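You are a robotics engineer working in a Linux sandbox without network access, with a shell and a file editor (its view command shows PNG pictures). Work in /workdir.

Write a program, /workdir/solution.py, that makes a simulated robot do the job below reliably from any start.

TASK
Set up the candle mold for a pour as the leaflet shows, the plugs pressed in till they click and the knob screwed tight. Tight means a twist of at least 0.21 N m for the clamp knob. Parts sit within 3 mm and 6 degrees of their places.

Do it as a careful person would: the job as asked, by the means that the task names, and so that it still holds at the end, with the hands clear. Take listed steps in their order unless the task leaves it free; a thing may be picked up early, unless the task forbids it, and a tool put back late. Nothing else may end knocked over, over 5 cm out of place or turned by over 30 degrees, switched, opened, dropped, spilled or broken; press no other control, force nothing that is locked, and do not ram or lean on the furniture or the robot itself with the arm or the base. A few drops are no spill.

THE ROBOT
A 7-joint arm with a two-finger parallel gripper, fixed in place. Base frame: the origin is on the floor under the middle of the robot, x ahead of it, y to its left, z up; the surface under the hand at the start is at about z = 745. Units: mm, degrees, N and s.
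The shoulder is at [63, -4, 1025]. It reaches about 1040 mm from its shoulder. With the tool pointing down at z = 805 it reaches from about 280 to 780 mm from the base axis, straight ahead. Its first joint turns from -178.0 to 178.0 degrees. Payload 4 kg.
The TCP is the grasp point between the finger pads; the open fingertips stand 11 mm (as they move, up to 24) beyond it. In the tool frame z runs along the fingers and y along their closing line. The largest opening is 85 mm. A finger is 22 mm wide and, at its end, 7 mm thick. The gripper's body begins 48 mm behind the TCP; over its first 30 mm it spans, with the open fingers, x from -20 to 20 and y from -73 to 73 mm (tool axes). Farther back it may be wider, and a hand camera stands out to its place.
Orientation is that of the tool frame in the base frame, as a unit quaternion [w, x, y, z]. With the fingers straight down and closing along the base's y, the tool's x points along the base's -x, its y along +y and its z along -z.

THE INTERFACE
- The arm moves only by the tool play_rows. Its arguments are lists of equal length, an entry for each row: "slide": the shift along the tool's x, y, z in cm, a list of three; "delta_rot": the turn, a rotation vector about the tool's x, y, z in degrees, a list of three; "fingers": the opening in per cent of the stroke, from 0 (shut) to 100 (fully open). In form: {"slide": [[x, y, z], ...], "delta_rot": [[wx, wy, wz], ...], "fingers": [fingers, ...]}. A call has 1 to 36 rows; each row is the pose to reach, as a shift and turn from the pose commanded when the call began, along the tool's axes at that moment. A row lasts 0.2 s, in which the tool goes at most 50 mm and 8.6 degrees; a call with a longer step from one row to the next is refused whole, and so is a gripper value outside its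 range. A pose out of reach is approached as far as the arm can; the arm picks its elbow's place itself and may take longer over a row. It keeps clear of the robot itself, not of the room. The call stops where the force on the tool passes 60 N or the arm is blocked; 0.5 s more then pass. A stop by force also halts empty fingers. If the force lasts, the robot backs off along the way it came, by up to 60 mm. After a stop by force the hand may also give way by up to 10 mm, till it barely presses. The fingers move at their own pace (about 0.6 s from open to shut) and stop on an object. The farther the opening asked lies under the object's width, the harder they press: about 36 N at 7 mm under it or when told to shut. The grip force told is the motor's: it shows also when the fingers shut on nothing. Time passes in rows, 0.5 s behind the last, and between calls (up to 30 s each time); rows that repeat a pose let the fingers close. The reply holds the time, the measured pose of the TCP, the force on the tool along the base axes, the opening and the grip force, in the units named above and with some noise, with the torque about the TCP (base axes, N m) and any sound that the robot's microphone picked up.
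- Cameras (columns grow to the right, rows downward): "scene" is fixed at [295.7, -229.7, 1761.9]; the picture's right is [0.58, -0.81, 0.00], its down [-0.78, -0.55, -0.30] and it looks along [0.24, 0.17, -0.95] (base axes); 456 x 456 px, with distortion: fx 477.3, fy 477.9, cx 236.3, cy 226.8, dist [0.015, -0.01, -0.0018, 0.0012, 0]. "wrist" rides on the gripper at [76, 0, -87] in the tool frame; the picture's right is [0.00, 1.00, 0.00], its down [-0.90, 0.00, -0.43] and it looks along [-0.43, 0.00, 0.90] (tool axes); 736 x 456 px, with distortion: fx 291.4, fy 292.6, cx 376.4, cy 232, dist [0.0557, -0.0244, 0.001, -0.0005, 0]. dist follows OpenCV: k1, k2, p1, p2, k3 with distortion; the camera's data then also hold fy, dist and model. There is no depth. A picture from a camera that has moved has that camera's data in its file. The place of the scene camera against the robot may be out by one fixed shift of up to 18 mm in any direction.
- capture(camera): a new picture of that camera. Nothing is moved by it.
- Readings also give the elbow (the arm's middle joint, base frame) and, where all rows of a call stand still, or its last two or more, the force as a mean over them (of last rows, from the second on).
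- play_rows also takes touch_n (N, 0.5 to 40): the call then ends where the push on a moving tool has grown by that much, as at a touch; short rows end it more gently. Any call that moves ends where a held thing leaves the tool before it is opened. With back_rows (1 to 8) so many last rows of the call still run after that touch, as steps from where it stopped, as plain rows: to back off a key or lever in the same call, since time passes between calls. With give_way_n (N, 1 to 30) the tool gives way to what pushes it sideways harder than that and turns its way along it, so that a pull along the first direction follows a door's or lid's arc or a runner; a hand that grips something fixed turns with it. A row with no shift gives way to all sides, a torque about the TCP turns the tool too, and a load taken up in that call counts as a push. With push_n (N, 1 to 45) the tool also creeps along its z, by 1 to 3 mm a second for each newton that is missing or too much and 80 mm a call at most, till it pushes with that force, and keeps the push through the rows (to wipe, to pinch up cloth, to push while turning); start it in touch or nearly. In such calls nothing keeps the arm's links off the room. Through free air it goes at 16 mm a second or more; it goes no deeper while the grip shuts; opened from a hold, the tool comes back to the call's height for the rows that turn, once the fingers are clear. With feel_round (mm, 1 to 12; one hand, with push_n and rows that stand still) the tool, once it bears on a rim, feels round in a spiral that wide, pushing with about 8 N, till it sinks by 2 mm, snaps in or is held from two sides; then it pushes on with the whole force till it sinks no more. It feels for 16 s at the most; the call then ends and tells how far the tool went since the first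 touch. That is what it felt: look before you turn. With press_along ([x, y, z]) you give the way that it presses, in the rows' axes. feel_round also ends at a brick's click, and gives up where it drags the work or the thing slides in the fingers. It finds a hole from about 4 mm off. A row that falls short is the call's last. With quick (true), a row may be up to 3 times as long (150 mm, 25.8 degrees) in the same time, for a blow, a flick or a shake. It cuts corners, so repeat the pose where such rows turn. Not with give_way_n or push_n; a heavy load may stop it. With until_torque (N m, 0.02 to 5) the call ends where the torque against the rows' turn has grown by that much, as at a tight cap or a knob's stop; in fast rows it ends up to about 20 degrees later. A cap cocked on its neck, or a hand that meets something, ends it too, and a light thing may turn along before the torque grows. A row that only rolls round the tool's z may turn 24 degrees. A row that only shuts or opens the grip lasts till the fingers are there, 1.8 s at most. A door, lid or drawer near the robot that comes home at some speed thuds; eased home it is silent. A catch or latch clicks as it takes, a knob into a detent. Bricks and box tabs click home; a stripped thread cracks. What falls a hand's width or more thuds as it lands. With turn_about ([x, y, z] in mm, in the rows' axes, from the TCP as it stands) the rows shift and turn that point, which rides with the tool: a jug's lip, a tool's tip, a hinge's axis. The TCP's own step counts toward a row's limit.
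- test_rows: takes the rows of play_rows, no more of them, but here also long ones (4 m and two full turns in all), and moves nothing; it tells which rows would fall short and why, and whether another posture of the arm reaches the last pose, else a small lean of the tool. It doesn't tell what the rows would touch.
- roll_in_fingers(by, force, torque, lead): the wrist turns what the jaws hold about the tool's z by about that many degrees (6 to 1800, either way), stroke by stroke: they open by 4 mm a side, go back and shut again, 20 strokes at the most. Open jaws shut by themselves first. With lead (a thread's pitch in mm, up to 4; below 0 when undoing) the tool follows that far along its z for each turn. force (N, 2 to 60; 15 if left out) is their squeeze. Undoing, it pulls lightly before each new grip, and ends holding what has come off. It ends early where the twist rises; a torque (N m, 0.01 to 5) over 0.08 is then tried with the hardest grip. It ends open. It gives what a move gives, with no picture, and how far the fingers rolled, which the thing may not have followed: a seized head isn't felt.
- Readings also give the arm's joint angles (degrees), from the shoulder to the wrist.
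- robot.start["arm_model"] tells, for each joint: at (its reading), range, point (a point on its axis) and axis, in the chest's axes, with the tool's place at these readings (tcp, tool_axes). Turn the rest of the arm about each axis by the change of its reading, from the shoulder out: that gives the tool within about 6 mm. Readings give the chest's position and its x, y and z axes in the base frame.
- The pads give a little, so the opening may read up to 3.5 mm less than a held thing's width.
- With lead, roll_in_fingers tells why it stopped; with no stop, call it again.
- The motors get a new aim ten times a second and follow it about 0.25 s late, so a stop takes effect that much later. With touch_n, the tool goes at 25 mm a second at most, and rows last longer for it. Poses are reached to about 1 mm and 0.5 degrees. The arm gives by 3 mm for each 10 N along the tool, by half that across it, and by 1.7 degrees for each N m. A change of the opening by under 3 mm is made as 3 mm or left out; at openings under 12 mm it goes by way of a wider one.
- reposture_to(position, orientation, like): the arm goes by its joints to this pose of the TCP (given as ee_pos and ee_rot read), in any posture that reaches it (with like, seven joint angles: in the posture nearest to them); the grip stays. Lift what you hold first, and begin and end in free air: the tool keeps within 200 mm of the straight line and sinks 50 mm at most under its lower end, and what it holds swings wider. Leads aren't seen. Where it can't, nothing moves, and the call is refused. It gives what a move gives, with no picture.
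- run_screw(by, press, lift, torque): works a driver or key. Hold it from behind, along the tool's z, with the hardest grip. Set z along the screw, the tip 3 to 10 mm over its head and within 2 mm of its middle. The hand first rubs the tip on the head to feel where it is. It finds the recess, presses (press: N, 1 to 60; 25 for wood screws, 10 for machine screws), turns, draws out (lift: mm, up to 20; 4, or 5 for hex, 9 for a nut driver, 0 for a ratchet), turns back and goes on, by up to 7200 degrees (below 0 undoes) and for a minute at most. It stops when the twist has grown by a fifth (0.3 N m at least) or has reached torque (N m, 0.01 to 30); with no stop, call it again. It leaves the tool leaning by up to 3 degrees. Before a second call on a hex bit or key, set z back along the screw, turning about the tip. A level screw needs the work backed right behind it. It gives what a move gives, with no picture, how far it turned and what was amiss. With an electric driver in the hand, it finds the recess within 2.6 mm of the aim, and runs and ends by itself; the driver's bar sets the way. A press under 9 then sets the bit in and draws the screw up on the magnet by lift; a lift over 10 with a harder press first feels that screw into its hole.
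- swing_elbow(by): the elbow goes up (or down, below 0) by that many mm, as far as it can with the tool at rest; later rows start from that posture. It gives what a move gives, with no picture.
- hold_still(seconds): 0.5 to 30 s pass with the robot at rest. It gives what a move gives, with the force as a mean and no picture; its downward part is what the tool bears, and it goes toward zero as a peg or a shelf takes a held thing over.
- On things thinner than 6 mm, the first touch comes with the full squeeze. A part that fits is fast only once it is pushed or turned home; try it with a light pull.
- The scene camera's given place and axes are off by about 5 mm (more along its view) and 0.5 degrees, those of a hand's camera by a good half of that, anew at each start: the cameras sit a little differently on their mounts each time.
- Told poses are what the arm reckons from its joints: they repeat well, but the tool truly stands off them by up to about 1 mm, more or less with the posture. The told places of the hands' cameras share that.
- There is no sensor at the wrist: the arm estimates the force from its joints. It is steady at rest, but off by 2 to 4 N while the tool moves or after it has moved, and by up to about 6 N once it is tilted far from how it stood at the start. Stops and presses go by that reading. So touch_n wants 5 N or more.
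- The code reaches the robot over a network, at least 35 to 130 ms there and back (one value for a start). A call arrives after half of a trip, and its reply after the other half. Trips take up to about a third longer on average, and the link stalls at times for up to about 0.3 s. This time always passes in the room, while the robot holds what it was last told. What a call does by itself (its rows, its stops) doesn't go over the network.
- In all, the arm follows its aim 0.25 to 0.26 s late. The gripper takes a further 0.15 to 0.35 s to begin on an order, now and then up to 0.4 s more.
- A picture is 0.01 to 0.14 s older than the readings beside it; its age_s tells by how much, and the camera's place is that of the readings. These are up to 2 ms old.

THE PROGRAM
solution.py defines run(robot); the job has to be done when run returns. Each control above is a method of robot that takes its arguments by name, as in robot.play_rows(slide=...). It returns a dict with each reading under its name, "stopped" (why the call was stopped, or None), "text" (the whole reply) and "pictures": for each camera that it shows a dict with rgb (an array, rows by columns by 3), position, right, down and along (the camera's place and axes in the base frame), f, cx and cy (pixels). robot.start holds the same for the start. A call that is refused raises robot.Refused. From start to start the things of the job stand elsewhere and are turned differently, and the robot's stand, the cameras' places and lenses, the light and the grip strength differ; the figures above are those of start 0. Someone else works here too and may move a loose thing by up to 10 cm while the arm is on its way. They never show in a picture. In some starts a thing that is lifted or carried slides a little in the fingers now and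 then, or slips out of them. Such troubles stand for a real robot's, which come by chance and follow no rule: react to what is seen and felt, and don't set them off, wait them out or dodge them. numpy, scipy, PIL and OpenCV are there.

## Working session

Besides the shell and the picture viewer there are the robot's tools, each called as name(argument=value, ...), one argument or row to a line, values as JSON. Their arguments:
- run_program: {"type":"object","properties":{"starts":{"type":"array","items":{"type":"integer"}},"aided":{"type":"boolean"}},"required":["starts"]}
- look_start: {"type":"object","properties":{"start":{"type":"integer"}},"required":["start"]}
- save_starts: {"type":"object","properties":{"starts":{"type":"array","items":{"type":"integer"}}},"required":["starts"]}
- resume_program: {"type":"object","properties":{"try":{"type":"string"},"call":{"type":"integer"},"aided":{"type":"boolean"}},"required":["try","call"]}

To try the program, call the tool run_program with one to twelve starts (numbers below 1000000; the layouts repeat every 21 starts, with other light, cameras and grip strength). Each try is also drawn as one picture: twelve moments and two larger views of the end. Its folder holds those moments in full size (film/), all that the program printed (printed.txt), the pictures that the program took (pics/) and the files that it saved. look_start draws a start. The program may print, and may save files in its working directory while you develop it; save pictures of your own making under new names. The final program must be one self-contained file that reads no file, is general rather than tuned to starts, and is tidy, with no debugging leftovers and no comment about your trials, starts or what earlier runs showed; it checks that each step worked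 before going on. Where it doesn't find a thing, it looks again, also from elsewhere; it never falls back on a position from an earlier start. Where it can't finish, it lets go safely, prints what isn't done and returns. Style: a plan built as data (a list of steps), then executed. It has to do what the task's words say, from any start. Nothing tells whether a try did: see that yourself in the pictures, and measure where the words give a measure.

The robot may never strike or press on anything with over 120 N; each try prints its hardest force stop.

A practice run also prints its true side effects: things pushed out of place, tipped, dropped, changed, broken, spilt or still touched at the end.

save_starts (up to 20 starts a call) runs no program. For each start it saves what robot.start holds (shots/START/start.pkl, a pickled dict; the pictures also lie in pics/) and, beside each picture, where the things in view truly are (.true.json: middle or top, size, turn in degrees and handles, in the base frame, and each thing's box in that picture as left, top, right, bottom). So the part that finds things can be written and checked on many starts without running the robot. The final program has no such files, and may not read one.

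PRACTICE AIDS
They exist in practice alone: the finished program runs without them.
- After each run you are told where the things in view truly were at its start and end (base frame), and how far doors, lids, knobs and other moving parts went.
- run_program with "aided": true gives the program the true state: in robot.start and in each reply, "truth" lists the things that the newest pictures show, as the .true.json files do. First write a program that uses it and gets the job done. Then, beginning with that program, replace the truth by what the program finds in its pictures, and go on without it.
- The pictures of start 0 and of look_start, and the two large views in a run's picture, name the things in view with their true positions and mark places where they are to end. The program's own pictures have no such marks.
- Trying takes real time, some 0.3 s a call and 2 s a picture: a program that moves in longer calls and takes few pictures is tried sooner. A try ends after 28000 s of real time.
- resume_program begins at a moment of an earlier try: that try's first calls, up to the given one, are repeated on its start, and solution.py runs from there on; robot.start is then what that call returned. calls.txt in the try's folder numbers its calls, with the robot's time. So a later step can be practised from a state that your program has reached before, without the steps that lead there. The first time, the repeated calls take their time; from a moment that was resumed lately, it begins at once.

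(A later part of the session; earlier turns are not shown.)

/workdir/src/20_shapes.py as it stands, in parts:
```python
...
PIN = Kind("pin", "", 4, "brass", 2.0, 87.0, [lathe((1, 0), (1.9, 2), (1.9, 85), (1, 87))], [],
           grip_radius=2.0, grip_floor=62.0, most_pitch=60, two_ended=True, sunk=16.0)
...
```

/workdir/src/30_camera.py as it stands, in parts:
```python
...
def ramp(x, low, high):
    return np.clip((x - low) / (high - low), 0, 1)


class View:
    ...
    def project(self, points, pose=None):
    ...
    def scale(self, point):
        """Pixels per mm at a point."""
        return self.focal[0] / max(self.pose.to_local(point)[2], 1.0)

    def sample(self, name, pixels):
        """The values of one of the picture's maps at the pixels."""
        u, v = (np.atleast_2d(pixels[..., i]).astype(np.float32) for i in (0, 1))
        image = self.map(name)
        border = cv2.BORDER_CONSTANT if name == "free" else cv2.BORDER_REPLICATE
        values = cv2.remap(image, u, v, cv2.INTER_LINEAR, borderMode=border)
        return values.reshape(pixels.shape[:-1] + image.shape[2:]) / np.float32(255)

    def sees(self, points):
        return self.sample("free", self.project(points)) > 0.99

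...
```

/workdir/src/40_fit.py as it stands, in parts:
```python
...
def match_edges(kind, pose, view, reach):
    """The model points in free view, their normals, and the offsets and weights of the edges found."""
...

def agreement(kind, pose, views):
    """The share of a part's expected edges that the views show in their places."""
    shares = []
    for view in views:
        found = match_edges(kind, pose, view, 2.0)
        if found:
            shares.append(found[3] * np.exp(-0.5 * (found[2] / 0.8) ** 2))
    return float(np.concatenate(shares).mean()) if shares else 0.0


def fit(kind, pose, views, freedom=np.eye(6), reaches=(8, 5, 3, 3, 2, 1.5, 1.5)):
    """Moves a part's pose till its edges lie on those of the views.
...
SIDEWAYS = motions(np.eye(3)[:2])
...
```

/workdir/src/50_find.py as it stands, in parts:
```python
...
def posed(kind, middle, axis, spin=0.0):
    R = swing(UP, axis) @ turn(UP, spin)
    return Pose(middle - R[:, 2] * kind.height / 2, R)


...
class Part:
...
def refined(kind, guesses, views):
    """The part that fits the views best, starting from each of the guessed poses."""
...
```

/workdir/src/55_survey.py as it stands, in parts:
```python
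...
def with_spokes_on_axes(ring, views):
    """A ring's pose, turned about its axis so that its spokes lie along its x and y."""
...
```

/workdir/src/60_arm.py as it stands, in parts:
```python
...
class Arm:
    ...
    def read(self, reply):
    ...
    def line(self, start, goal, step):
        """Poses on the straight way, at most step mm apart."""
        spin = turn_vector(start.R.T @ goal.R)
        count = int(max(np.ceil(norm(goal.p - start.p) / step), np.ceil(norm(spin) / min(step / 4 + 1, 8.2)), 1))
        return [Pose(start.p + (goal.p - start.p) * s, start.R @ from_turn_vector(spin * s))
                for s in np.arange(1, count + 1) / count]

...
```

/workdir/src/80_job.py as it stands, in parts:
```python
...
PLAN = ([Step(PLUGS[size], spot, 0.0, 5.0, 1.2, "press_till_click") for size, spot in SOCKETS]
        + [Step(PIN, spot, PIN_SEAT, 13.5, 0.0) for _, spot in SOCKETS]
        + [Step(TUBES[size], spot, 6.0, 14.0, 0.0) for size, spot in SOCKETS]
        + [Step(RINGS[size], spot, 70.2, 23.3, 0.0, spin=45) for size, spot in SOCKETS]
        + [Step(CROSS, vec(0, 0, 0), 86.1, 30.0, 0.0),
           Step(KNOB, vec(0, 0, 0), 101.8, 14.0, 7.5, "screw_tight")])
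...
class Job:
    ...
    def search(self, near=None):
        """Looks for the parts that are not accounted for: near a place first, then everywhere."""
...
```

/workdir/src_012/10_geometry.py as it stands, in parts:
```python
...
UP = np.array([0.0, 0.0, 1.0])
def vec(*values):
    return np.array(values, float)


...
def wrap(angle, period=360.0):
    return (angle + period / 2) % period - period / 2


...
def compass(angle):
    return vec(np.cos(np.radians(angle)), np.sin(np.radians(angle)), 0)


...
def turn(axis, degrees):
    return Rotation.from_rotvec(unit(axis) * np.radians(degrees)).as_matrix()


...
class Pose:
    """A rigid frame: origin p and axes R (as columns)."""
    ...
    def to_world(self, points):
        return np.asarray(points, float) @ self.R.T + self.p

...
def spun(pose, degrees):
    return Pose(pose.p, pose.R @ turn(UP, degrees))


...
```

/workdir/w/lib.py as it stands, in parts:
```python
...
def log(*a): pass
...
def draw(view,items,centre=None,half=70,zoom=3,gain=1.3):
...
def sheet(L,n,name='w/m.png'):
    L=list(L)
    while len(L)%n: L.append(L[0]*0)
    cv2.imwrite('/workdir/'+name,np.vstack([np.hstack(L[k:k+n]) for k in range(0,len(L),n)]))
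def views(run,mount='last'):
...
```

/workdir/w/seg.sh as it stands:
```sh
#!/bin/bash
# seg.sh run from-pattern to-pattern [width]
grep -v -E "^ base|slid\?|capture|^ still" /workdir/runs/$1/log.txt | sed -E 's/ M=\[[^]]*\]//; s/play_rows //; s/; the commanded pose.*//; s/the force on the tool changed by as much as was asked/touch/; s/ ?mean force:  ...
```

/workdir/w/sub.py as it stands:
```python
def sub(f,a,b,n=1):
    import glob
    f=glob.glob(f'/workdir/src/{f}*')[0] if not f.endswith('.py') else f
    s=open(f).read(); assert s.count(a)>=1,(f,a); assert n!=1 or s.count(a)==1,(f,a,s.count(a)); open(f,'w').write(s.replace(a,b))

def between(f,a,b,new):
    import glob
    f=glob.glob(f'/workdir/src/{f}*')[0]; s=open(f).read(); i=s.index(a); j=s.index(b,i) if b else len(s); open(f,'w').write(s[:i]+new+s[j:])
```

```bash
cd /workdir && grep -B8 -A3 "TROUBLE the mold base" runs/017_start13/log.txt | cut -c1-200; grep -E "^mount|^walls" runs/017_start13/log.txt; grep -h "^ base" runs/01[367]_*/log.txt | awk '{print $3}' | sort -n | head -12 | tr '\n' ' '; echo; w/seg.sh 017_start17 "STEP step 13" "STEP step 15" 150 | head -60
```

```text
  #62 play_rows 2  t=124.8 p=[613.1, 396.3, 786.1] F=[-1.6, -2.1, 2.2] M=[0.27, -0.16, -0.17] w=36.5 g=24.5 J=[34, 58, -4, 62, 5, 50, -8] mean force: [-1.68, -1.96, 1.33]
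 hold off [-0.01  0.    0.43] width 36.5
  #63 play_rows 3  t=126.0 p=[613.2, 396.2, 810.8] F=[-1.3, 0.7, -2.0] M=[-0.13, -0.25, -0.29] w=36.5 g=24.6 J=[34, 56, -4, 61, 5, 53, -8] 
  #64 play_rows 18  t=131.1 p=[541.2, 200.1, 815.2] F=[-0.9, -0.3, -1.3] M=[-0.04, -0.12, -0.15] w=40.7 g=44.9 J=[1, 46, -27, 90, 13, 46, 68] 
  #65 capture view 21
 slid? [-0.33  0.    0.46] 0.67
 in hand [ 0.01 -0.    0.  ] 0.0 0.65 0.65
 base 219 0.3
TROUBLE the mold base is not where it was
STEP step 2 (wide plug) calls 65 time 131.1
  #66 play_rows 3  t=132.8 p=[541.3, 199.6, 840.6] F=[0.7, -0.8, -2.7] M=[0.18, 0.15, -0.06] w=40.7 g=44.6 J=[0, 44, -28, 89, 12, 49, 68] 
park wide plug [440.03  -0.51 775.81]
mount [ 1.52 -0.59  5.81] [ 0.24 -0.2  -0.24] base [579.46 240.07 765.92] 45.03074927361117 0.2137011453169246
walls [-584.  586.]
mount [ 1.8  -1.35  5.37] [ 0.13 -0.24 -0.31] base [579.99 240.2  765.92] 45.01015798366272 0.27364782295028184
walls [-588.  586.]
0.3 0.36 0.4 0.4 0.48 0.48 0.51 0.54 0.54 0.55 0.56 0.57 
STEP step 13 (wide ring) calls 602 time 1080.7
take wide ring [ 635.16 -155.46 761.54] pitch 0 cost 7.4
 #603 14 p=[635.0,-155.7,822.1] F=[0.6,0.4,-0.5] w=61.9 J=[3,55,39,71,-34,66,-45] 
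 #605 swing_elbow 0 {'by': 150} p=[635.2,-155.7,822.3] F=[0.2,-0.2,-3.3] w=61.9 J=[-9,51,13,70,-12,60,-59] OOR: row 1
 #606 11 p=[635.0,-155.9,822.3] F=[-0.3,0.1,-0.6] w=61.9 J=[-17,51,-4,70,3,59,1] 
 ways [(0,0.92,0.0),(176,0.4,0.0)]
 seen [ 635.31 -155.25 762.6 ] moved [0.15 0.2 1.06] tilt 0.0 [0.92,0.92]
 #608 2 p=[635.1,-155.0,806.7] F=[-0.1,2.2,-1.8] w=61.9 J=[-18,52,-4,71,4,57,4] 
 #609 5 {'touch_n': 10} p=[635.1,-155.6,782.1] F=[1.0,0.1,-0.6] w=61.9 J=[-17,54,-4,72,4,54,4] 
 #610 2 p=[635.2,-155.5,782.4] F=[0.8,-0.6,-0.4] w=47.9 J=[-17,54,-4,72,4,54,4]
 hold off [-0.04 0. -0.3 ] width 47.9
 #611 3 p=[635.8,-155.7,807.7] F=[-0.5,-0.6,-1.5] w=47.9 J=[-17,52,-4,71,4,57,4] 
 #612 14 p=[617.8,78.1,900.8] F=[0.4,-0.7,-1.3] w=47.9 J=[5,41,-6,74,4,65,-20] 
 in hand [0.37 0. 0. ] 0.0 0.65 0.65
 #614 2 {'touch_n': 12} p=[618.2,78.2,891.6] F=[0.1,-0.1,-2.1] w=47.9 J=[5,42,-6,74,4,64,-20] 
 #615 15 {'touch_n': 8} p=[618.4,78.4,864.5] F=[-0.4,-1.4,-0.9] w=47.9 J=[5,44,-5,76,4,60,-20] stopped in row 15: touch
 touched at [ 0.13 -0.17 0.46]
 #616 2 p=[618.4,78.4,864.5] F=[-0.3,-1.6,-1.4] w=61.9 J=[5,44,-5,76,4,60,-20]
 #617 3 p=[617.4,77.9,906.0] F=[-1.5,-0.4,-2.9] w=61.9 J=[5,41,-5,73,4,66,-20] 
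 sits wide ring 1 [ 0.03 -0.23 0. ] 0.0 0.94
STEP step 14 (wide ring) calls 618 time 1111.2
take wide ring [539.99 -95.27 761.79] pitch 0 cost 8.9
 #619 14 p=[539.3,-95.1,822.0] F=[0.7,-1.9,-0.6] w=61.9 J=[-10,39,2,96,-2,45,-23] 
 #621 9 p=[540.0,-95.5,822.3] F=[-1.3,-1.5,-3.1] w=61.9 J=[-1,39,16,96,-14,46,-63] 
 ways [(0,0.92,0.0),(175,0.55,0.02)]
 seen [540.44 -95.36 762.78] moved [ 0.45 -0.09 0.99] tilt 0.0 [0.93,0.91]
 #623 2 p=[539.7,-95.8,807.4] F=[0.3,-0.5,-0.5] w=61.9 J=[-1,41,16,97,-15,44,-65] 
 #624 5 {'touch_n': 10} p=[540.6,-95.4,781.7] F=[1.3,-1.4,-0.9] w=61.9 J=[-2,44,16,98,-16,41,-64] 
 #625 2 p=[540.5,-95.3,782.0] F=[1.5,-1.0,-0.2] w=49.0 J=[-2,44,16,98,-16,41,-64]
 hold off [ 0.1 0. -0.88] width 49.0
 #626 3 p=[539.9,-95.5,807.1] F=[-0.9,0.6,-3.3] w=49.0 J=[-1,41,16,97,-16,44,-64] 
 #627 16 p=[540.4,1.5,900.2] F=[0.2,0.3,-0.4] w=47.9 J=[-4,32,-7,92,4,56,-4] 
 in hand [-0.25 0. 0. ] 0.0 0.57 0.57
 #629 2 {'touch_n': 12} p=[540.6,1.3,889.9] F=[-0.2,-0.2,-1.5] w=47.9 J=[-4,32,-7,93,4,55,-4] 
 #630 1 p=[540.9,1.2,891.2] F=[0.4,-0.6,-2.4] w=47.9 J=[-4,32,-7,93,4,55,-3] 
 #631 1 p=[541.8,1.9,891.1] F=[-0.3,0.2,-3.0] w=47.9 J=[-4,32,-7,93,4,55,-3] 
 #632 1 p=[541.4,1.6,891.0] F=[0.8,0.9,-1.9] w=47.9 J=[-4,33,-6,92,4,55,-4] 
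 #633 15 {'touch_n': 8} p=[542.0,1.4,880.4] F=[0.5,-0.4,-0.1] w=47.9 J=[-4,34,-6,93,4,54,-4] stopped in row 8: touch
 touched at [ 0.76 -0.18 16.94]
 #634 3 p=[540.0,2.0,901.0] F=[-0.2,-1.0,-1.1] w=47.9 J=[-4,32,-6,92,4,57,-4] 
 #635 3 p=[539.9,1.9,900.6] F=[0.1,-0.7,-2.4] w=47.9 J=[-4,31,-7,92,4,56,-4]
 in hand [-0.26 0. 0. ] 0.0 0.55 0.55
 #637 2 {'touch_n': 12} p=[539.8,1.9,889.8] F=[-0.7,-0.9,-2.3] w=47.9 J=[-4,32,-6,93,4,54,-4] 
 #638 1 p=[541.7,1.3,890.9] F=[0.7,1.6,-2.6] w=47.9 J=[-4,33,-6,92,4,55,-4] 
 #639 15 {'touch_n': 8} p=[541.7,1.5,880.6] F=[-0.6,-1.1,-0.7] w=47.9 J=[-4,33,-6,94,4,53,-4] stopped in row 8: touch
 touched at [ 0.46 -0.08 17.14]
 #640 10 {'push_n': 10,'feel_round': 5,'press_along': [0.006786260172804047,-0.0019835199950129865,0.9999750058482942]} p=[544.4,6.2,879.6] F=[0.1,0.6
 felt to [ 3.16 4.62 16.14]
 #641 3 p=[540.6,1.6,898.4] F=[1.0,-0.2,-2.9] w=47.9 J=[-4,32,-6,92,4,56,-3] 
 #642 3 p=[540.5,1.6,898.3] F=[1.1,-0.2,-2.8] w=47.9 J=[-4,32,-6,92,4,56,-3]
 in hand [-0.27 -0. -0. ] 0.0 0.53 0.53
 #644 2 {'touch_n': 12} p=[540.3,1.6,887.7] F=[0.4,-0.7,-0.6] w=47.9 J=[-4,33,-6,93,4,55,-3] 
 #645 1 p=[540.8,1.1,890.9] F=[0.1,-0.9,-2.1] w=47.9 J=[-4,32,-6,93,4,54,-3] 
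 #646 1 p=[541.6,1.9,890.6] F=[1.6,0.8,-3.5] w=47.9 J=[-4,33,-6,92,4,55,-4] 
 #647 15 {'touch_n': 8} p=[541.6,2.1,863.8] F=[-1.4,-0.9,-0.8] w=47.9 J=[-3,35,-6,94,5,51,-4] stopped in row 14: touch
 touched at [0.36 0.52 0.34]
 #648 2 p=[541.7,2.1,863.8] F=[-1.2,-0.9,-1.0] w=61.9 J=[-3,35,-6,94,5,51,-4]
 #649 3 p=[541.4,2.0,904.6] F=[-1.2,-0.1,0.0] w=61.9 J=[-4,32,-6,91,4,58,-3] 
 sits wide ring 1 [-0.24 0.27 0. ] 0.0 0.91
```

```bash
cd /workdir && grep -A9 -E "^take pin \[ ?(62[89]|641)\.[0-9]+ +3" runs/017_start19/log.txt | grep -E "^take|seen|capture" | cut -c1-150 | head -30; cat w/v1.py; grep -h "touched at" runs/01[2367]_*/log.txt | awk '{z=$NF; gsub(/\]/,"",z); if(z==""){z=$(NF-1)}; if(z+0>12&&z+0<19) n++} END{print n, NR}'
```

```text
take pin [629.34  36.68 756.47] pitch -75  cost 109.5
  #242 capture view 67
  #244 capture view 68
 seen [628.55  37.55 755.55] moved [-0.79  0.87 -0.92] tilt 89.6 [0.74, 0.33]
  #246 capture view 69
take pin [629.24  36.99 756.41] pitch -75  cost 109.5
  #255 capture view 73
  #257 capture view 74
 seen [629.29  37.5  756.46] moved [0.05 0.51 0.05] tilt 89.4 [0.79, 0.31]
  #259 capture view 75
  #261 capture view 76
take pin [629.45  36.83 756.43] pitch -75  cost 109.5
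  #352 capture view 115
  #354 capture view 116
 seen [628.78  37.62 755.5 ] moved [-0.67  0.79 -0.94] tilt 89.7 [0.85, 0.42]
  #356 capture view 117
take pin [628.85  36.85 756.79] pitch -75  cost 109.6
  #439 capture view 153
  #441 capture view 154
 seen [628.91  37.68 756.01] moved [ 0.06  0.84 -0.79] tilt 89.7 [0.81, 0.31]
  #443 capture view 155
  #445 capture view 156
take pin [629.01  36.97 756.62] pitch -75  cost 109.5
  #871 capture view 365
  #873 capture view 366
 seen [629.    37.53 755.91] moved [-0.01  0.56 -0.7 ] tilt 89.5 [0.83, 0.55]
  #875 capture view 367
take pin [629.53  36.76 756.75] pitch -75  cost 109.5
  #895 capture view 377
  #897 capture view 378
exec(open('/workdir/w/lib.py').read())
V=views(sys.argv[1]); idx=[int(a) for a in sys.argv[2].split(',')]
L=[]
for i in idx:
    v=V[i]; im=np.clip(v.rgb[:,:,::-1]*1.2,0,255).astype(np.uint8)
    if len(sys.argv)>3:
        im=cv2.resize(im[150:420,226:526],None,fx=1.5,fy=1.5,interpolation=cv2.INTER_CUBIC)
    im=np.ascontiguousarray(im); cv2.putText(im,str(i),(5,20),0,0.7,(0,0,255),2); L.append(im)
sheet(L,3 if len(sys.argv)>3 else 2)
36 412
```

```bash
cd /workdir && cat > w/p1.py <<'EOF'
exec(open('/workdir/w/lib.py').read())
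V=views('017_start19'); L=[]
for a in (67,115):
    vs=V[a:a+2]; p=max((refined(PIN,[posed(PIN,vec(629,37.3,756),compass(d))],vs) for d in range(0,180,10)),key=lambda p:p.score)
    print(p.middle,p.pose.axis,p.score)
    for v in vs: L.append(draw(v,[(PIN,p.pose)],half=120,zoom=2.0))
sheet(L,4)
EOF
python w/p1.py; sed -n '/#354 capture/,/#360 /p' runs/017_start19/log.txt | cut -c1-160; sed -n '/#873 capture/,/#877 /p' runs/017_start19/log.txt | cut -c1-160
```

```text
[628.44  37.6  755.55] [ 0.95 -0.3   0.  ] 0.5514734005457813
[628.68  37.69 755.58] [ 0.96 -0.29  0.01] 0.6811150259488598
  #354 capture view 116
 seen [628.78  37.62 755.5 ] moved [-0.67  0.79 -0.94] tilt 89.7 [0.85, 0.42]
GONE pin [ 712.86 -117.96  749.87] [0.24]
  #355 play_rows 12  t=680.9 p=[615.0, -192.9, 960.7] F=[2.0, 2.0, -1.8] M=[-0.39, 0.28, 0.08] w=85.2 g=0.1 J=[-21, 33, -3, 78, 2, 57, -1] 
  #356 capture view 117
  #357 play_rows 8  t=683.4 p=[615.3, -36.2, 960.4] F=[-1.2, -0.8, -2.2] M=[-0.02, -0.34, 0.24] w=85.2 g=0.0 J=[-8, 29, -7, 85, 5, 54, -4] 
  #358 capture view 118
  #359 play_rows 6  t=685.5 p=[734.7, -36.5, 960.9] F=[-0.7, 1.9, -1.4] M=[-0.38, -0.07, 0.13] w=85.2 g=0.0 J=[-6, 46, -6, 54, 5, 68, -3] 
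  #360 capture view 119
  #873 capture view 366
 seen [629.    37.53 755.91] moved [-0.01  0.56 -0.7 ] tilt 89.5 [0.83, 0.55]
GONE pin [713.21 -60.22 752.39] [0.27]
  #874 play_rows 11  t=1700.1 p=[615.3, -136.9, 961.3] F=[-0.9, 0.0, -3.8] M=[0.05, -0.2, 0.12] w=85.2 g=0.0 J=[-19, 32, -8, 81, 5, 56, -4] 
  #875 capture view 367
  #876 play_rows 8  t=1702.6 p=[615.3, 19.8, 960.3] F=[-1.3, -1.0, -2.0] M=[0.09, -0.33, 0.28] w=85.2 g=0.1 J=[-6, 30, -12, 84, 8, 54, -6] 
  #877 capture view 368
```

View /workdir/w/m.png

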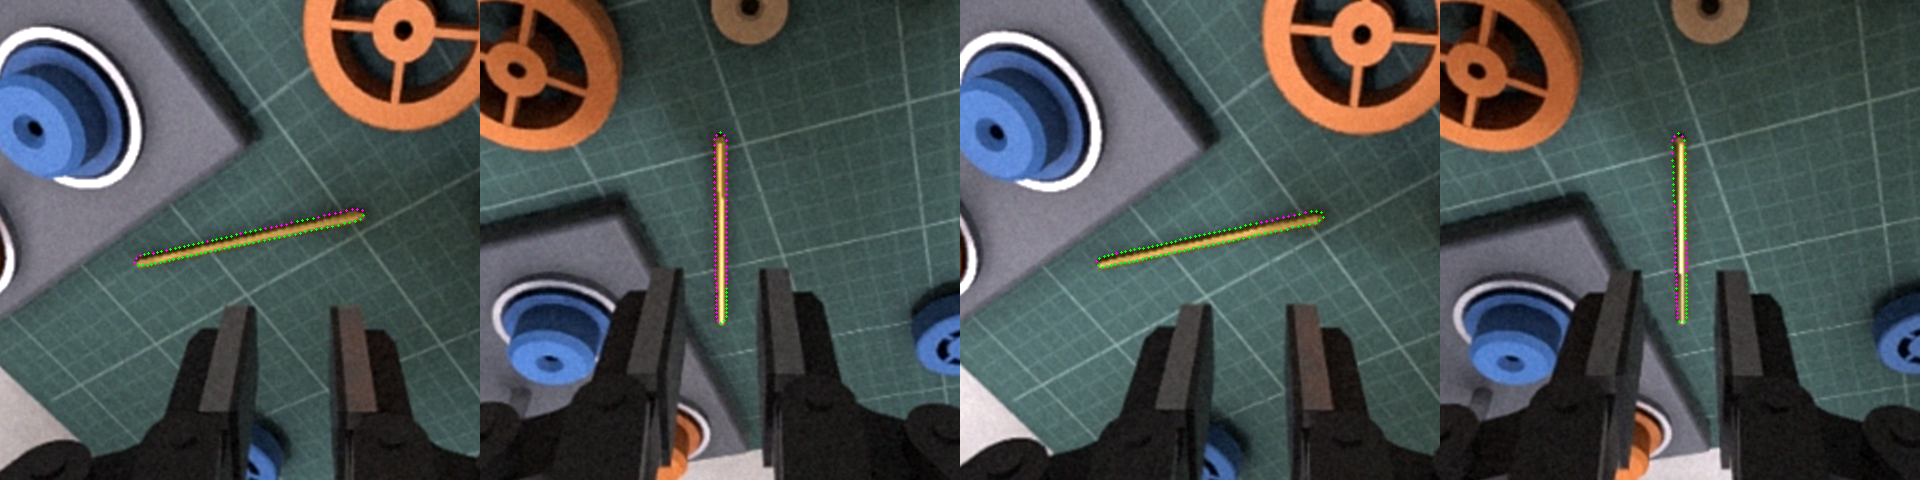

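```bash
cd /workdir && cat > w/p2.py <<'EOF'
exec(open('/workdir/w/lib.py').read())
import re
def old(kind,pose,views):
    sh=[]
    for v in views:
        f=match_edges(kind,pose,v,2.0)
        if f: sh.append(f[3]*np.exp(-.5*(f[2]/.8)**2))
    return np.concatenate(sh).mean() if sh else 0
for run in sys.argv[1:]:
    V=views(run); txt=open(f'/workdir/runs/{run}/log.txt').read().split('\n'); out=[]
    for i,l in enumerate(txt):
        if not l.startswith(' seen'): continue
        j=max(k for k in range(i) if txt[k].startswith('take'))
        if not txt[j].startswith('take pin'): continue
        idx=[int(t.split('view ')[1]) for t in txt[j:i] if 'capture view' in t][-2:]; vs=[V[k] for k in idx]
        mid=np.array(re.search(r'\[([^]]*)\]',l)[1].split(),float); tilt=float(re.search(r'tilt ([0-9.]+)',l)[1])
        G=[posed(PIN,mid,turn(compass(d),tilt)@UP) for d in range(0,360,6)]
        g=max(G,key=lambda p:old(PIN,p,vs)); p=refined(PIN,[g],vs)
        nxt=next((t for t in txt[i:] if t.startswith(('take',' hold off'))),'')
        out.append(f"{'T' if nxt.startswith(' hold') else '-'} {mid.round()} t{tilt:.0f} "+' '.join(f'{old(PIN,p.pose,[v]):.2f}>{agreement(PIN,p.pose,[v]):.2f}' for v in vs))
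    print(run); print('\n'.join(out),flush=True)
EOF
cat > /tmp/e5.py <<'EOF'
exec(open('/workdir/w/sub.py').read())
sub('40','''def agreement(kind, pose, views):''','''def brass_within(view, points, normals):
    """How clearly there is brass inside these points of a pin's outline and none outside."""
    pixels, width = view.project(points), 2 * PIN.radius * view.scale(points.mean(0))
    inside = np.max([view.sample("brass", pixels - depth * width * normals) for depth in (0.25, 0.5, 0.75)], 0)
    outside = np.maximum(view.sample("brass", pixels + 3 * normals), view.sample("brass", pixels - (width + 3) * normals))
    return 0.75 * ramp(inside - outside, 0.2, 0.6)


def agreement(kind, pose, views):''')
sub('40','''        found = match_edges(kind, pose, view, 2.0)
        if found:
            shares.append(found[3] * np.exp(-0.5 * (found[2] / 0.8) ** 2))
''','''        if found := match_edges(kind, pose, view, 2.0):
            points, normals, offsets, weights = found
            share = weights * np.exp(-0.5 * (offsets / 0.8) ** 2)
            shares.append(np.maximum(share, brass_within(view, points, normals)) if kind is PIN else share)
''')
EOF
python /tmp/e5.py; python w/p2.py 017_start19 017_start17 | cut -c1-70 | column -c 200
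```

```text
bash: column: command not found
```

```bash
cd /workdir && cat > w/p3.py <<'EOF'
exec(open('/workdir/w/lib.py').read())
import re
for run in sys.argv[1:]:
    V=views(run); txt=open(f'/workdir/runs/{run}/log.txt').read().split('\n'); out=[]
    l=[t for t in txt if t.startswith('mount')][-1]; m=re.search(r'base \[([^]]*)\] (\S+)',l); base=Pose(np.array(m[1].split(),float),turn(UP,float(m[2])))
    for i,l in enumerate(txt):
        if l.startswith('STEP'): step=PLAN[int(l.split()[2])-1]
        if re.match(r' sits \w+ ring 1',l):
            v=V[[int(t.split('view ')[1]) for t in txt[:i] if 'capture view' in t][-1]]
            T=spun(Pose(base.to_world(step.spot+UP*step.seat),base.R),step.spin); p=fit(step.kind,T,[v],SIDEWAYS,(4,3,2,1.5))
            out.append(round(wrap(with_spokes_on_axes(Part(step.kind,p),[v]).yaw-T.yaw,90),1))
    print(run,out,flush=True)
EOF
python w/p3.py 017_start13 017_start15 017_start17 017_start19 016_start50 016_start51 013_start31 013_start33 013_start46 013_start47 013_start53 2>&1 | tail -12
```

```text
017_start13 [2.0, 0.0, 0.0, -1.0]
017_start15 [-4.0, 1.0, 0.0, 0.0]
017_start17 [0.0, -10.0, 0.0, 0.0]
017_start19 [-1.0, 0.0, 0.0, 1.0]
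016_start50 [0.0, 1.0, 0.0, 0.0]
016_start51 [0.0, 0.0, 0.0, -1.0]
013_start31 [-1.0, 1.0, 1.0, 0.0]
013_start33 [0.0, 0.0, -1.0, 0.0]
013_start46 [0.0, -1.0, 0.0, 0.0]
013_start47 [0.0, -1.0, 1.0, 1.0]
013_start53 [-1.0, 4.0, -4.0, -1.0]
```

```bash
cd /workdir && python w/p2.py 017_start19 017_start17 | cut -c1-64 | paste - - ; cat > w/p4.py <<'EOF'
exec(open('/workdir/w/lib.py').read())
import re
L=[]
for run,n in (('017_start15',0),('013_start53',1),('013_start53',2)):
    V=views(run); txt=open(f'/workdir/runs/{run}/log.txt').read().split('\n')
    l=[t for t in txt if t.startswith('mount')][-1]; m=re.search(r'base \[([^]]*)\] (\S+)',l); base=Pose(np.array(m[1].split(),float),turn(UP,float(m[2])))
    i=[i for i,l in enumerate(txt) if re.match(r' sits \w+ ring 1',l)][n]; step=PLAN[12+n]
    k=[int(t.split('view ')[1]) for t in txt[:i] if 'capture view' in t][-1]; T=spun(Pose(base.to_world(step.spot+UP*step.seat),base.R),step.spin)
    for v in (V[k-2],V[k],V[-1]):
        if v is V[k-2]:
            j=max(q for q in range(i) if txt[q].startswith(' seen')); c=np.array(re.search(r'\[([^]]*)\]',txt[j])[1].split(),float)+UP*8
        else: c=T.p+UP*16
        g=np.stack(np.meshgrid(np.linspace(30,-30,200),np.linspace(30,-30,200),indexing='ij'),-1); P=np.dstack([g,np.zeros((200,200))])+c
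        im=np.clip(v.sample('rgb',v.project(P))[...,::-1]*1.3,0,255).astype(np.uint8).copy(); cv2.line(im,(100,0),(100,30),(0,255,0)); cv2.line(im,(0,100),(30,100),(0,255,0)); L.append(im)
sheet(L,9)
EOF
python w/p4.py; w/seg.sh 017_start15 "STEP step 13" "STEP step 14" 110 | tail -12
```

```text
017_start19	T [710.   6. 798.] t1 0.84>0.92 0.77>0.78
T [ 709. -114.  797.] t3 0.85>0.89 0.83>0.92	T [709. -75. 797.] t2 0.87>0.92 0.94>0.95
T [709. -34. 797.] t2 0.94>0.95 0.85>0.89	T [708.   3. 798.] t4 0.92>0.94 0.84>0.90
T [420. 241. 748.] t90 0.85>0.92 0.93>0.95	- [629.  38. 756.] t90 0.73>0.90 0.33>0.76
- [629.  38. 756.] t89 0.79>0.92 0.30>0.76	T [ 441. -265.  748.] t90 0.50>0.80 0.80>0.84
- [549. 160. 816.] t0 0.35>0.35 0.44>0.47	- [542.  93. 818.] t12 0.33>0.38 0.93>0.96
- [629.  38. 756.] t90 0.85>0.93 0.42>0.76	- [610. 224. 777.] t89 0.38>0.38 0.42>0.42
- [519.  93. 817.] t14 0.45>0.45 0.38>0.38	T [618. 178. 816.] t2 0.91>0.91 0.80>0.80
- [629.  38. 756.] t90 0.82>0.92 0.32>0.75	- [525. 232. 766.] t90 0.37>0.37 0.38>0.38
- [622.  52. 796.] t17 0.44>0.68 0.39>0.40	- [530. 218. 774.] t90 0.37>0.37 0.29>0.29
- [632.  89. 818.] t12 0.41>0.46 0.65>0.65	- [656.  28. 798.] t14 0.31>0.31 0.57>0.76
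- [621.  99. 819.] t11 0.39>0.48 0.81>0.85	- [521. 228. 756.] t90 0.34>0.34 0.44>0.44
- [544.  77. 817.] t14 0.29>0.29 0.42>0.52	- [665.  -4. 799.] t14 0.31>0.31 0.35>0.35
- [517. 242. 767.] t88 0.38>0.38 0.34>0.34	- [552.  46. 799.] t14 0.35>0.35 0.46>0.46
- [543. 105. 818.] t14 0.23>0.27 0.68>0.69	- [636.  89. 818.] t3 0.31>0.34 0.34>0.41
- [624. 114. 818.] t14 0.30>0.42 0.74>0.74	- [641.  32. 794.] t16 0.23>0.27 0.40>0.72
- [528. 122. 817.] t12 0.32>0.32 0.47>0.51	- [546. 184. 817.] t15 0.26>0.26 0.58>0.78
- [706.  30. 799.] t14 0.40>0.40 0.20>0.20	- [614. 130. 816.] t3 0.20>0.20 0.23>0.23
- [528. 170. 817.] t13 0.41>0.41 0.38>0.38	- [551.  58. 817.] t14 0.29>0.29 0.27>0.28
- [542. 121. 816.] t1 0.37>0.37 0.21>0.21	- [641.  81. 816.] t2 0.28>0.28 0.42>0.42
- [629.  38. 756.] t90 0.83>0.93 0.55>0.78	- [618. 116. 818.] t15 0.43>0.47 0.53>0.60
- [628.  37. 755.] t89 0.83>0.92 0.32>0.67	- [521. 246. 756.] t90 0.24>0.24 0.38>0.38
- [550.  57. 798.] t1 0.29>0.29 0.46>0.46	T [639.  35. 757.] t89 0.73>0.86 0.56>0.71
T [417. 239. 748.] t89 0.68>0.77 0.78>0.82	017_start17
T [ 711. -214.  797.] t2 0.79>0.86 0.87>0.93	T [711. -94. 798.] t2 0.86>0.91 0.88>0.91
T [ 711. -174.  797.] t2 0.75>0.81 0.87>0.92	T [ 711. -134.  798.] t2 0.84>0.90 0.89>0.90
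T [ 643. -290.  756.] t89 0.62>0.84 0.63>0.80	T [560. 201. 756.] t90 0.54>0.84 0.47>0.77
T [ 640. -280.  757.] t89 0.63>0.84 0.60>0.77	T [579. 200. 756.] t90 0.65>0.86 0.74>0.86
T [623. 249. 756.] t89 0.51>0.84 0.48>0.80	T [621. 240. 757.] t89 0.70>0.85 0.51>0.78
 #461 3 p=[616.5,77.9,901.6] F=[1.3,-0.9,-0.3] w=48.0 J=[4,41,-8,73,6,66,27]
 in hand [0.82 0. 0.61] 16.4 0.18 0.41
 #463 5 p=[620.8,81.5,901.8] F=[-0.5,-1.5,-2.1] w=48.0 J=[11,53,-4,51,10,90,25] 
 in hand [-0.27 -0. 0. ] 0.0 0.4 0.4
 #465 2 {'touch_n': 12} p=[620.7,81.4,891.9] F=[-0.1,-0.8,0.7] w=48.0 J=[11,54,-4,52,10,89,25] 
 #466 1 p=[622.3,81.6,892.7] F=[-0.5,-0.1,1.3] w=48.0 J=[11,54,-4,51,10,90,25] 
 #467 1 p=[621.1,81.5,892.5] F=[0.0,-1.0,1.3] w=48.0 J=[11,54,-4,51,10,90,25] 
 #468 15 {'touch_n': 8} p=[621.1,81.0,865.8] F=[0.0,-0.5,-1.0] w=47.6 J=[11,55,-4,54,10,86,24] stopped in row 
 touched at [-0.34 -0.42 0.46]
 #469 2 p=[621.2,81.0,865.8] F=[0.3,-0.5,-1.5] w=61.6 J=[11,55,-4,54,10,86,24]
 #470 3 p=[629.5,88.6,904.9] F=[2.3,-1.1,-0.7] w=61.6 J=[11,55,-4,47,10,93,25] 
 sits wide ring 1 [-0.22 -0.42 0. ] 0.0 0.92
```

View /workdir/w/m.png

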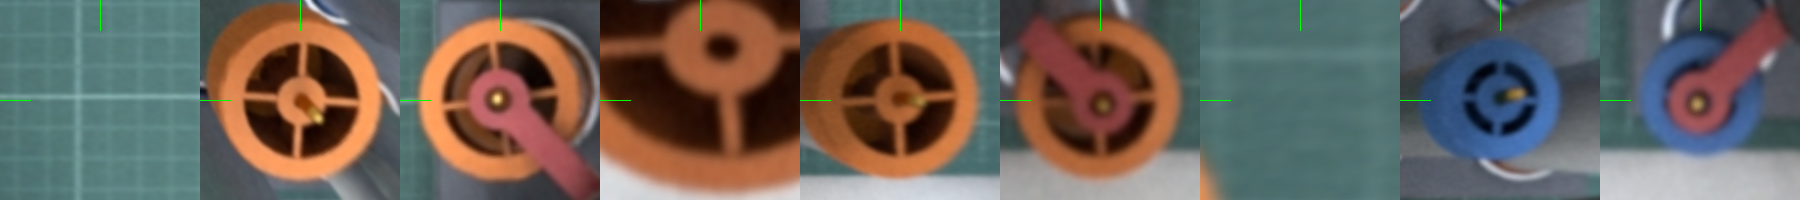

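```bash
cd /workdir && cat > w/p5.py <<'EOF'
exec(open('/workdir/w/lib.py').read())
import re
run,n=sys.argv[1],int(sys.argv[2]); V=views(run); txt=open(f'/workdir/runs/{run}/log.txt').read().split('\n'); L=[]
l=[t for t in txt if t.startswith('mount')][-1]; m=re.search(r'base \[([^]]*)\] (\S+)',l); base=Pose(np.array(m[1].split(),float),turn(UP,float(m[2])))
i=[i for i,l in enumerate(txt) if re.match(r' sits \w+ ring 1',l)][n]; step=PLAN[12+n]
k=[int(t.split('view ')[1]) for t in txt[:i] if 'capture view' in t][-1]; T=spun(Pose(base.to_world(step.spot+UP*step.seat),base.R),step.spin)
for q in range(k,len(V)):
    v=V[q]; c=T.p+UP*16
    if not v.sees(c): continue
    g=np.stack(np.meshgrid(np.linspace(30,-30,150),np.linspace(30,-30,150),indexing='ij'),-1); P=np.dstack([g,np.zeros((150,150))])+c
    im=np.clip(v.sample('rgb',v.project(P))[...,::-1]*1.3,0,255).astype(np.uint8).copy(); cv2.line(im,(75,0),(75,25),(0,255,0)); cv2.line(im,(0,75),(25,75),(0,255,0)); cv2.putText(im,str(v.call),(2,145),0,0.5,(0,255,255)); L.append(im)
sheet(L,12); print([(l.split('(')[1].split(')')[0],l.split()[-3]) for l in txt[i:] if l.startswith('STEP')])
EOF
python w/p5.py 017_start15 0
```

```text
[('wide ring', '471'), ('slim ring', '488'), ('slim ring', '503'), ('cross', '530'), ('knob', '553'), ('knob', '589'), ('knob', '610')]
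```

View /workdir/w/m.png

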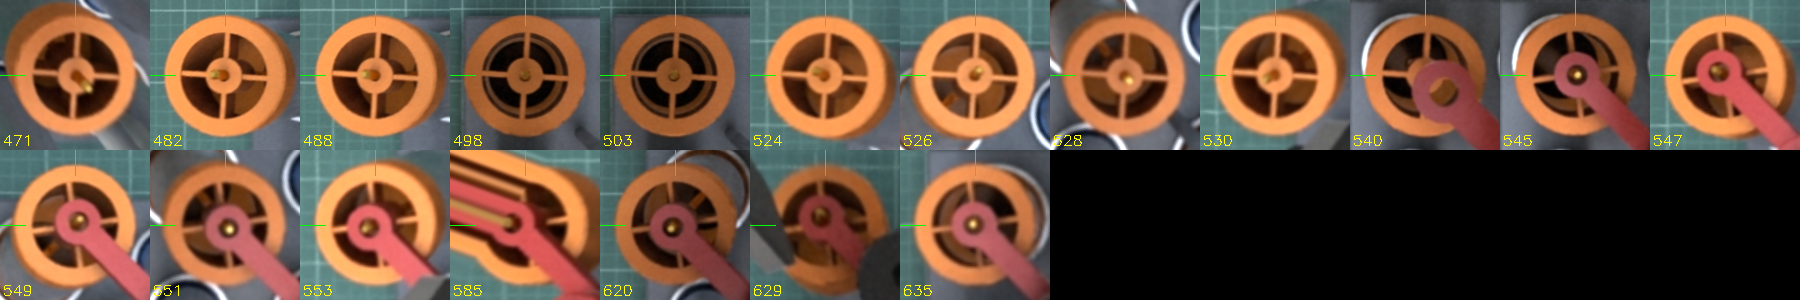

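```bash
cd /workdir && wc -l src/*.py && cat src/00_head.py src/10_geometry.py src/20_shapes.py
```

```text
    15 src/00_head.py
    99 src/10_geometry.py
   116 src/20_shapes.py
   117 src/30_camera.py
   174 src/40_fit.py
   280 src/50_find.py
    90 src/55_survey.py
   213 src/57_room.py
   229 src/60_arm.py
   237 src/70_plan.py
   534 src/80_job.py
  2104 total
"""Sets up the candle mold as its leaflet shows: plugs, wick pins, tubes, centering rings,
clamp cross, clamp knob.

Everything is found with the wrist camera, by fitting models of the parts to edges in its
pictures. Units are mm, degrees and N, in the robot's base frame.
"""
import itertools
from dataclasses import dataclass, field

import cv2
import numpy as np
from scipy import ndimage
from scipy.optimize import least_squares
from scipy.spatial.transform import Rotation

# ---------------------------------------------------------------- geometry

UP = np.array([0.0, 0.0, 1.0])


def vec(*values):
    return np.array(values, float)


def norm(v):
    return float(np.linalg.norm(v))


def unit(v):
    v = np.asarray(v, float)
    return v / np.maximum(np.linalg.norm(v, axis=-1, keepdims=True), 1e-9)


def wrap(angle, period=360.0):
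    return (angle + period / 2) % period - period / 2


def bearing(v):
    """Compass angle of a vector's horizontal part, in degrees."""
    return float(np.degrees(np.arctan2(v[1], v[0])))


def compass(angle):
    return vec(np.cos(np.radians(angle)), np.sin(np.radians(angle)), 0)


def angle_between(a, b):
    return float(np.degrees(np.arccos(np.clip(unit(a) @ unit(b), -1, 1))))


def turn(axis, degrees):
    return Rotation.from_rotvec(unit(axis) * np.radians(degrees)).as_matrix()


def turn_vector(matrix):
    return Rotation.from_matrix(matrix).as_rotvec(degrees=True)


def from_turn_vector(degrees):
    return Rotation.from_rotvec(degrees, degrees=True).as_matrix()


def swing(a, b):
    """The shortest rotation that takes direction a to direction b."""
    axis = np.cross(unit(a), unit(b))
    if norm(axis) < 1e-9:
        axis = np.cross(a, vec(0.6, 0.8, 0.0) if abs(a[2]) > 0.5 else UP)
    return turn(axis, angle_between(a, b))


class Pose:
    """A rigid frame: origin p and axes R (as columns)."""

    def __init__(self, p, R=None):
        self.p = np.array(p, float)
        self.R = np.eye(3) if R is None else np.array(R, float)

    def __mul__(self, other):
        return Pose(self.p + self.R @ other.p, self.R @ other.R)

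    def inverse(self):
        return Pose(-self.R.T @ self.p, self.R.T)

    def to_world(self, points):
        return np.asarray(points, float) @ self.R.T + self.p

    def to_local(self, points):
        return (np.asarray(points, float) - self.p) @ self.R

    def shifted(self, shift):
        return Pose(self.p + shift, self.R)

    def raised(self, height):
        return self.shifted(UP * height)

    @property
    def axis(self):
        return self.R[:, 2]

    @property
    def tilt(self):
        return angle_between(self.axis, UP)

    @property
    def yaw(self):
        return bearing(swing(self.axis, UP) @ self.R[:, 0])


def spun(pose, degrees):
    return Pose(pose.p, pose.R @ turn(UP, degrees))


def backed(tool, distance):
    return tool.shifted(-tool.axis * distance)


# ---------------------------------------------------------------- the kit

TABLE_FRONT = 270.0
TABLE_Z = 745.0
MAT_Z = 754.0


def circle(radius, z, count=48, centre=(0.0, 0.0)):
    a = np.linspace(0, 2 * np.pi, count, endpoint=False)
    return np.c_[centre[0] + radius * np.cos(a), centre[1] + radius * np.sin(a), np.full(count, z)]


def lathe(*profile, centre=(0.0, 0.0)):
    """Corner points of a convex round solid, from (radius, height) pairs."""
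    return np.vstack([circle(r, z, centre=centre) for r, z in profile])


def cuboid(xs, ys, zs):
    return np.array(list(itertools.product(xs, ys, zs)), float)


@dataclass(frozen=True)
class Mark:
    """A circle on a flat face that shows as an edge in brightness."""
    radius: float
    z: float
    facing: int           # +1 on the top face, -1 on the underside
    outward: int          # +1 brighter outside, -1 darker outside


@dataclass(eq=False)
class Kind:
    """A sort of part. Its frame lies in the middle of its underside, with z along its axis."""
    family: str
    size: str
    count: int
    colour: str
    radius: float
    height: float
    solids: list                # convex pieces, as corner points
    marks: list
    grip_radius: float          # of the cylinder that the fingers take
    grip_floor: float           # the fingertips stay above this height
    most_pitch: float           # how far the tool may lean against its axis while fitting it
    period: float = 0.0         # degrees after which it looks the same; 0 if it is round
    two_ended: bool = False
    soft: bool = False          # whether the grip squashes it
    sunk: float = 0.0           # how much of its foot is out of sight where it stands
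    likely: float = 0.4         # the agreement with the views at which it may be there
    sure: float = 0.62          # and at which it is

    @property
    def name(self):
        return f"{self.size} {self.family}".strip()

    @property
    def hover(self):
        """How far the hand stands back from its grasp to look."""
        return self.height - self.grip_floor + 32

    def middle(self, pose):
        return pose.p + pose.axis * self.height / 2


def plug_kind(size, colour, r):
    flange, boss = lathe((r + 3.8, 0), (r + 4.6, 1), (r + 4.6, 6)), lathe((r, 6), (r, 17.7), (r - 2.3, 20))
    marks = [Mark(4.6, 20, 1, 1), Mark(r - 2.3, 20, 1, -1)]
    return Kind("plug", size, 2, colour, r + 4.6, 20.0, [flange, boss], marks,
                grip_radius=r, grip_floor=7.0, most_pitch=10, soft=True)


def ring_kind(size, colour, r):
    rim, spigot = lathe((r + 3.85, 5.3), (r + 3.85, 16)), lathe((r - 2, 0), (r, 2.5), (r, 5.3))
    marks = [Mark(r - 3.1, 16, 1, 1), Mark(7.35, 16, 1, -1), Mark(2.1, 16, 1, 1), Mark(r - 3.1, 0, -1, 1)]
    return Kind("ring", size, 2, colour, r + 3.85, 16.0, [rim, spigot], marks,
                grip_radius=r + 3.85, grip_floor=7.0, most_pitch=25, period=90)


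def tube_kind(size, r):
    marks = [Mark(radius, z, facing, outward) for z, facing in ((70, 1), (0, -1))
             for radius, outward in ((r + 0.75, 1), (r + 3.15, -1))]
    return Kind("tube", size, 2, "metal", r + 3.1, 70.0, [lathe((r + 3.1, 0), (r + 3.1, 70))], marks,
                grip_radius=r + 3.1, grip_floor=42.0, most_pitch=30, two_ended=True, sure=0.55)


def cross_kind(arm):
    ends = [lathe((8.7, 0), (8.7, 4.5), centre=arm * compass(a)[:2]) for a in (0, 90, 180, 270)]
    span = np.linspace(-arm, arm, 13)
    bars = [cuboid(span, (-4.6, 4.6), (0, 4.5)), cuboid((-4.6, 4.6), span, (0, 4.5))]
    return Kind("cross", "", 1, "red", arm + 8.7, 16.0, [lathe((11.9, 0), (11.9, 16))] + bars + ends,
                [Mark(4.5, 16, 1, 1)], grip_radius=11.9, grip_floor=5.5, most_pitch=20, period=90)


# The mold base. Its frame lies on the plate, at the post; the wide sockets are on its x axis.
SOCKET_OFFSET = 54.45
SOCKETS = [("wide", vec(SOCKET_OFFSET, 0, 0)), ("wide", vec(-SOCKET_OFFSET, 0, 0)),
           ("slim", vec(0, SOCKET_OFFSET, 0)), ("slim", vec(0, -SOCKET_OFFSET, 0))]
SOCKET_RADIUS = {"wide": 28.0, "slim": 21.95}
SOCKET_HEIGHT = 3.6
PLATE_Z = MAT_Z + 12
PLATE_HALF = 76.0
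POST_HEIGHT = 116.0
PIN_SEAT = 6.5
HOLDER_HEIGHT = 20.0

PLUGS = {"wide": plug_kind("wide", "orange", 20.4), "slim": plug_kind("slim", "blue", 14.4)}
RINGS = {"wide": ring_kind("wide", "orange", 20.4), "slim": ring_kind("slim", "blue", 14.4)}
TUBES = {"wide": tube_kind("wide", 20.4), "slim": tube_kind("slim", 14.4)}
PIN = Kind("pin", "", 4, "brass", 2.0, 87.0, [lathe((1, 0), (1.9, 2), (1.9, 85), (1, 87))], [],
           grip_radius=2.0, grip_floor=62.0, most_pitch=60, two_ended=True, sunk=16.0)
CROSS = cross_kind(SOCKET_OFFSET)
KNOB = Kind("knob", "", 1, "black", 16.0, 18.0, [lathe((15, 4.4), (16, 5.4), (16, 16.5), (14.6, 18)), lathe((8, 0), (8, 5))],
            [Mark(4.2, 18, 1, 1)], grip_radius=16.0, grip_floor=6.0, most_pitch=0)
KINDS = [*PLUGS.values(), *RINGS.values(), CROSS, *TUBES.values(), PIN, KNOB]
```

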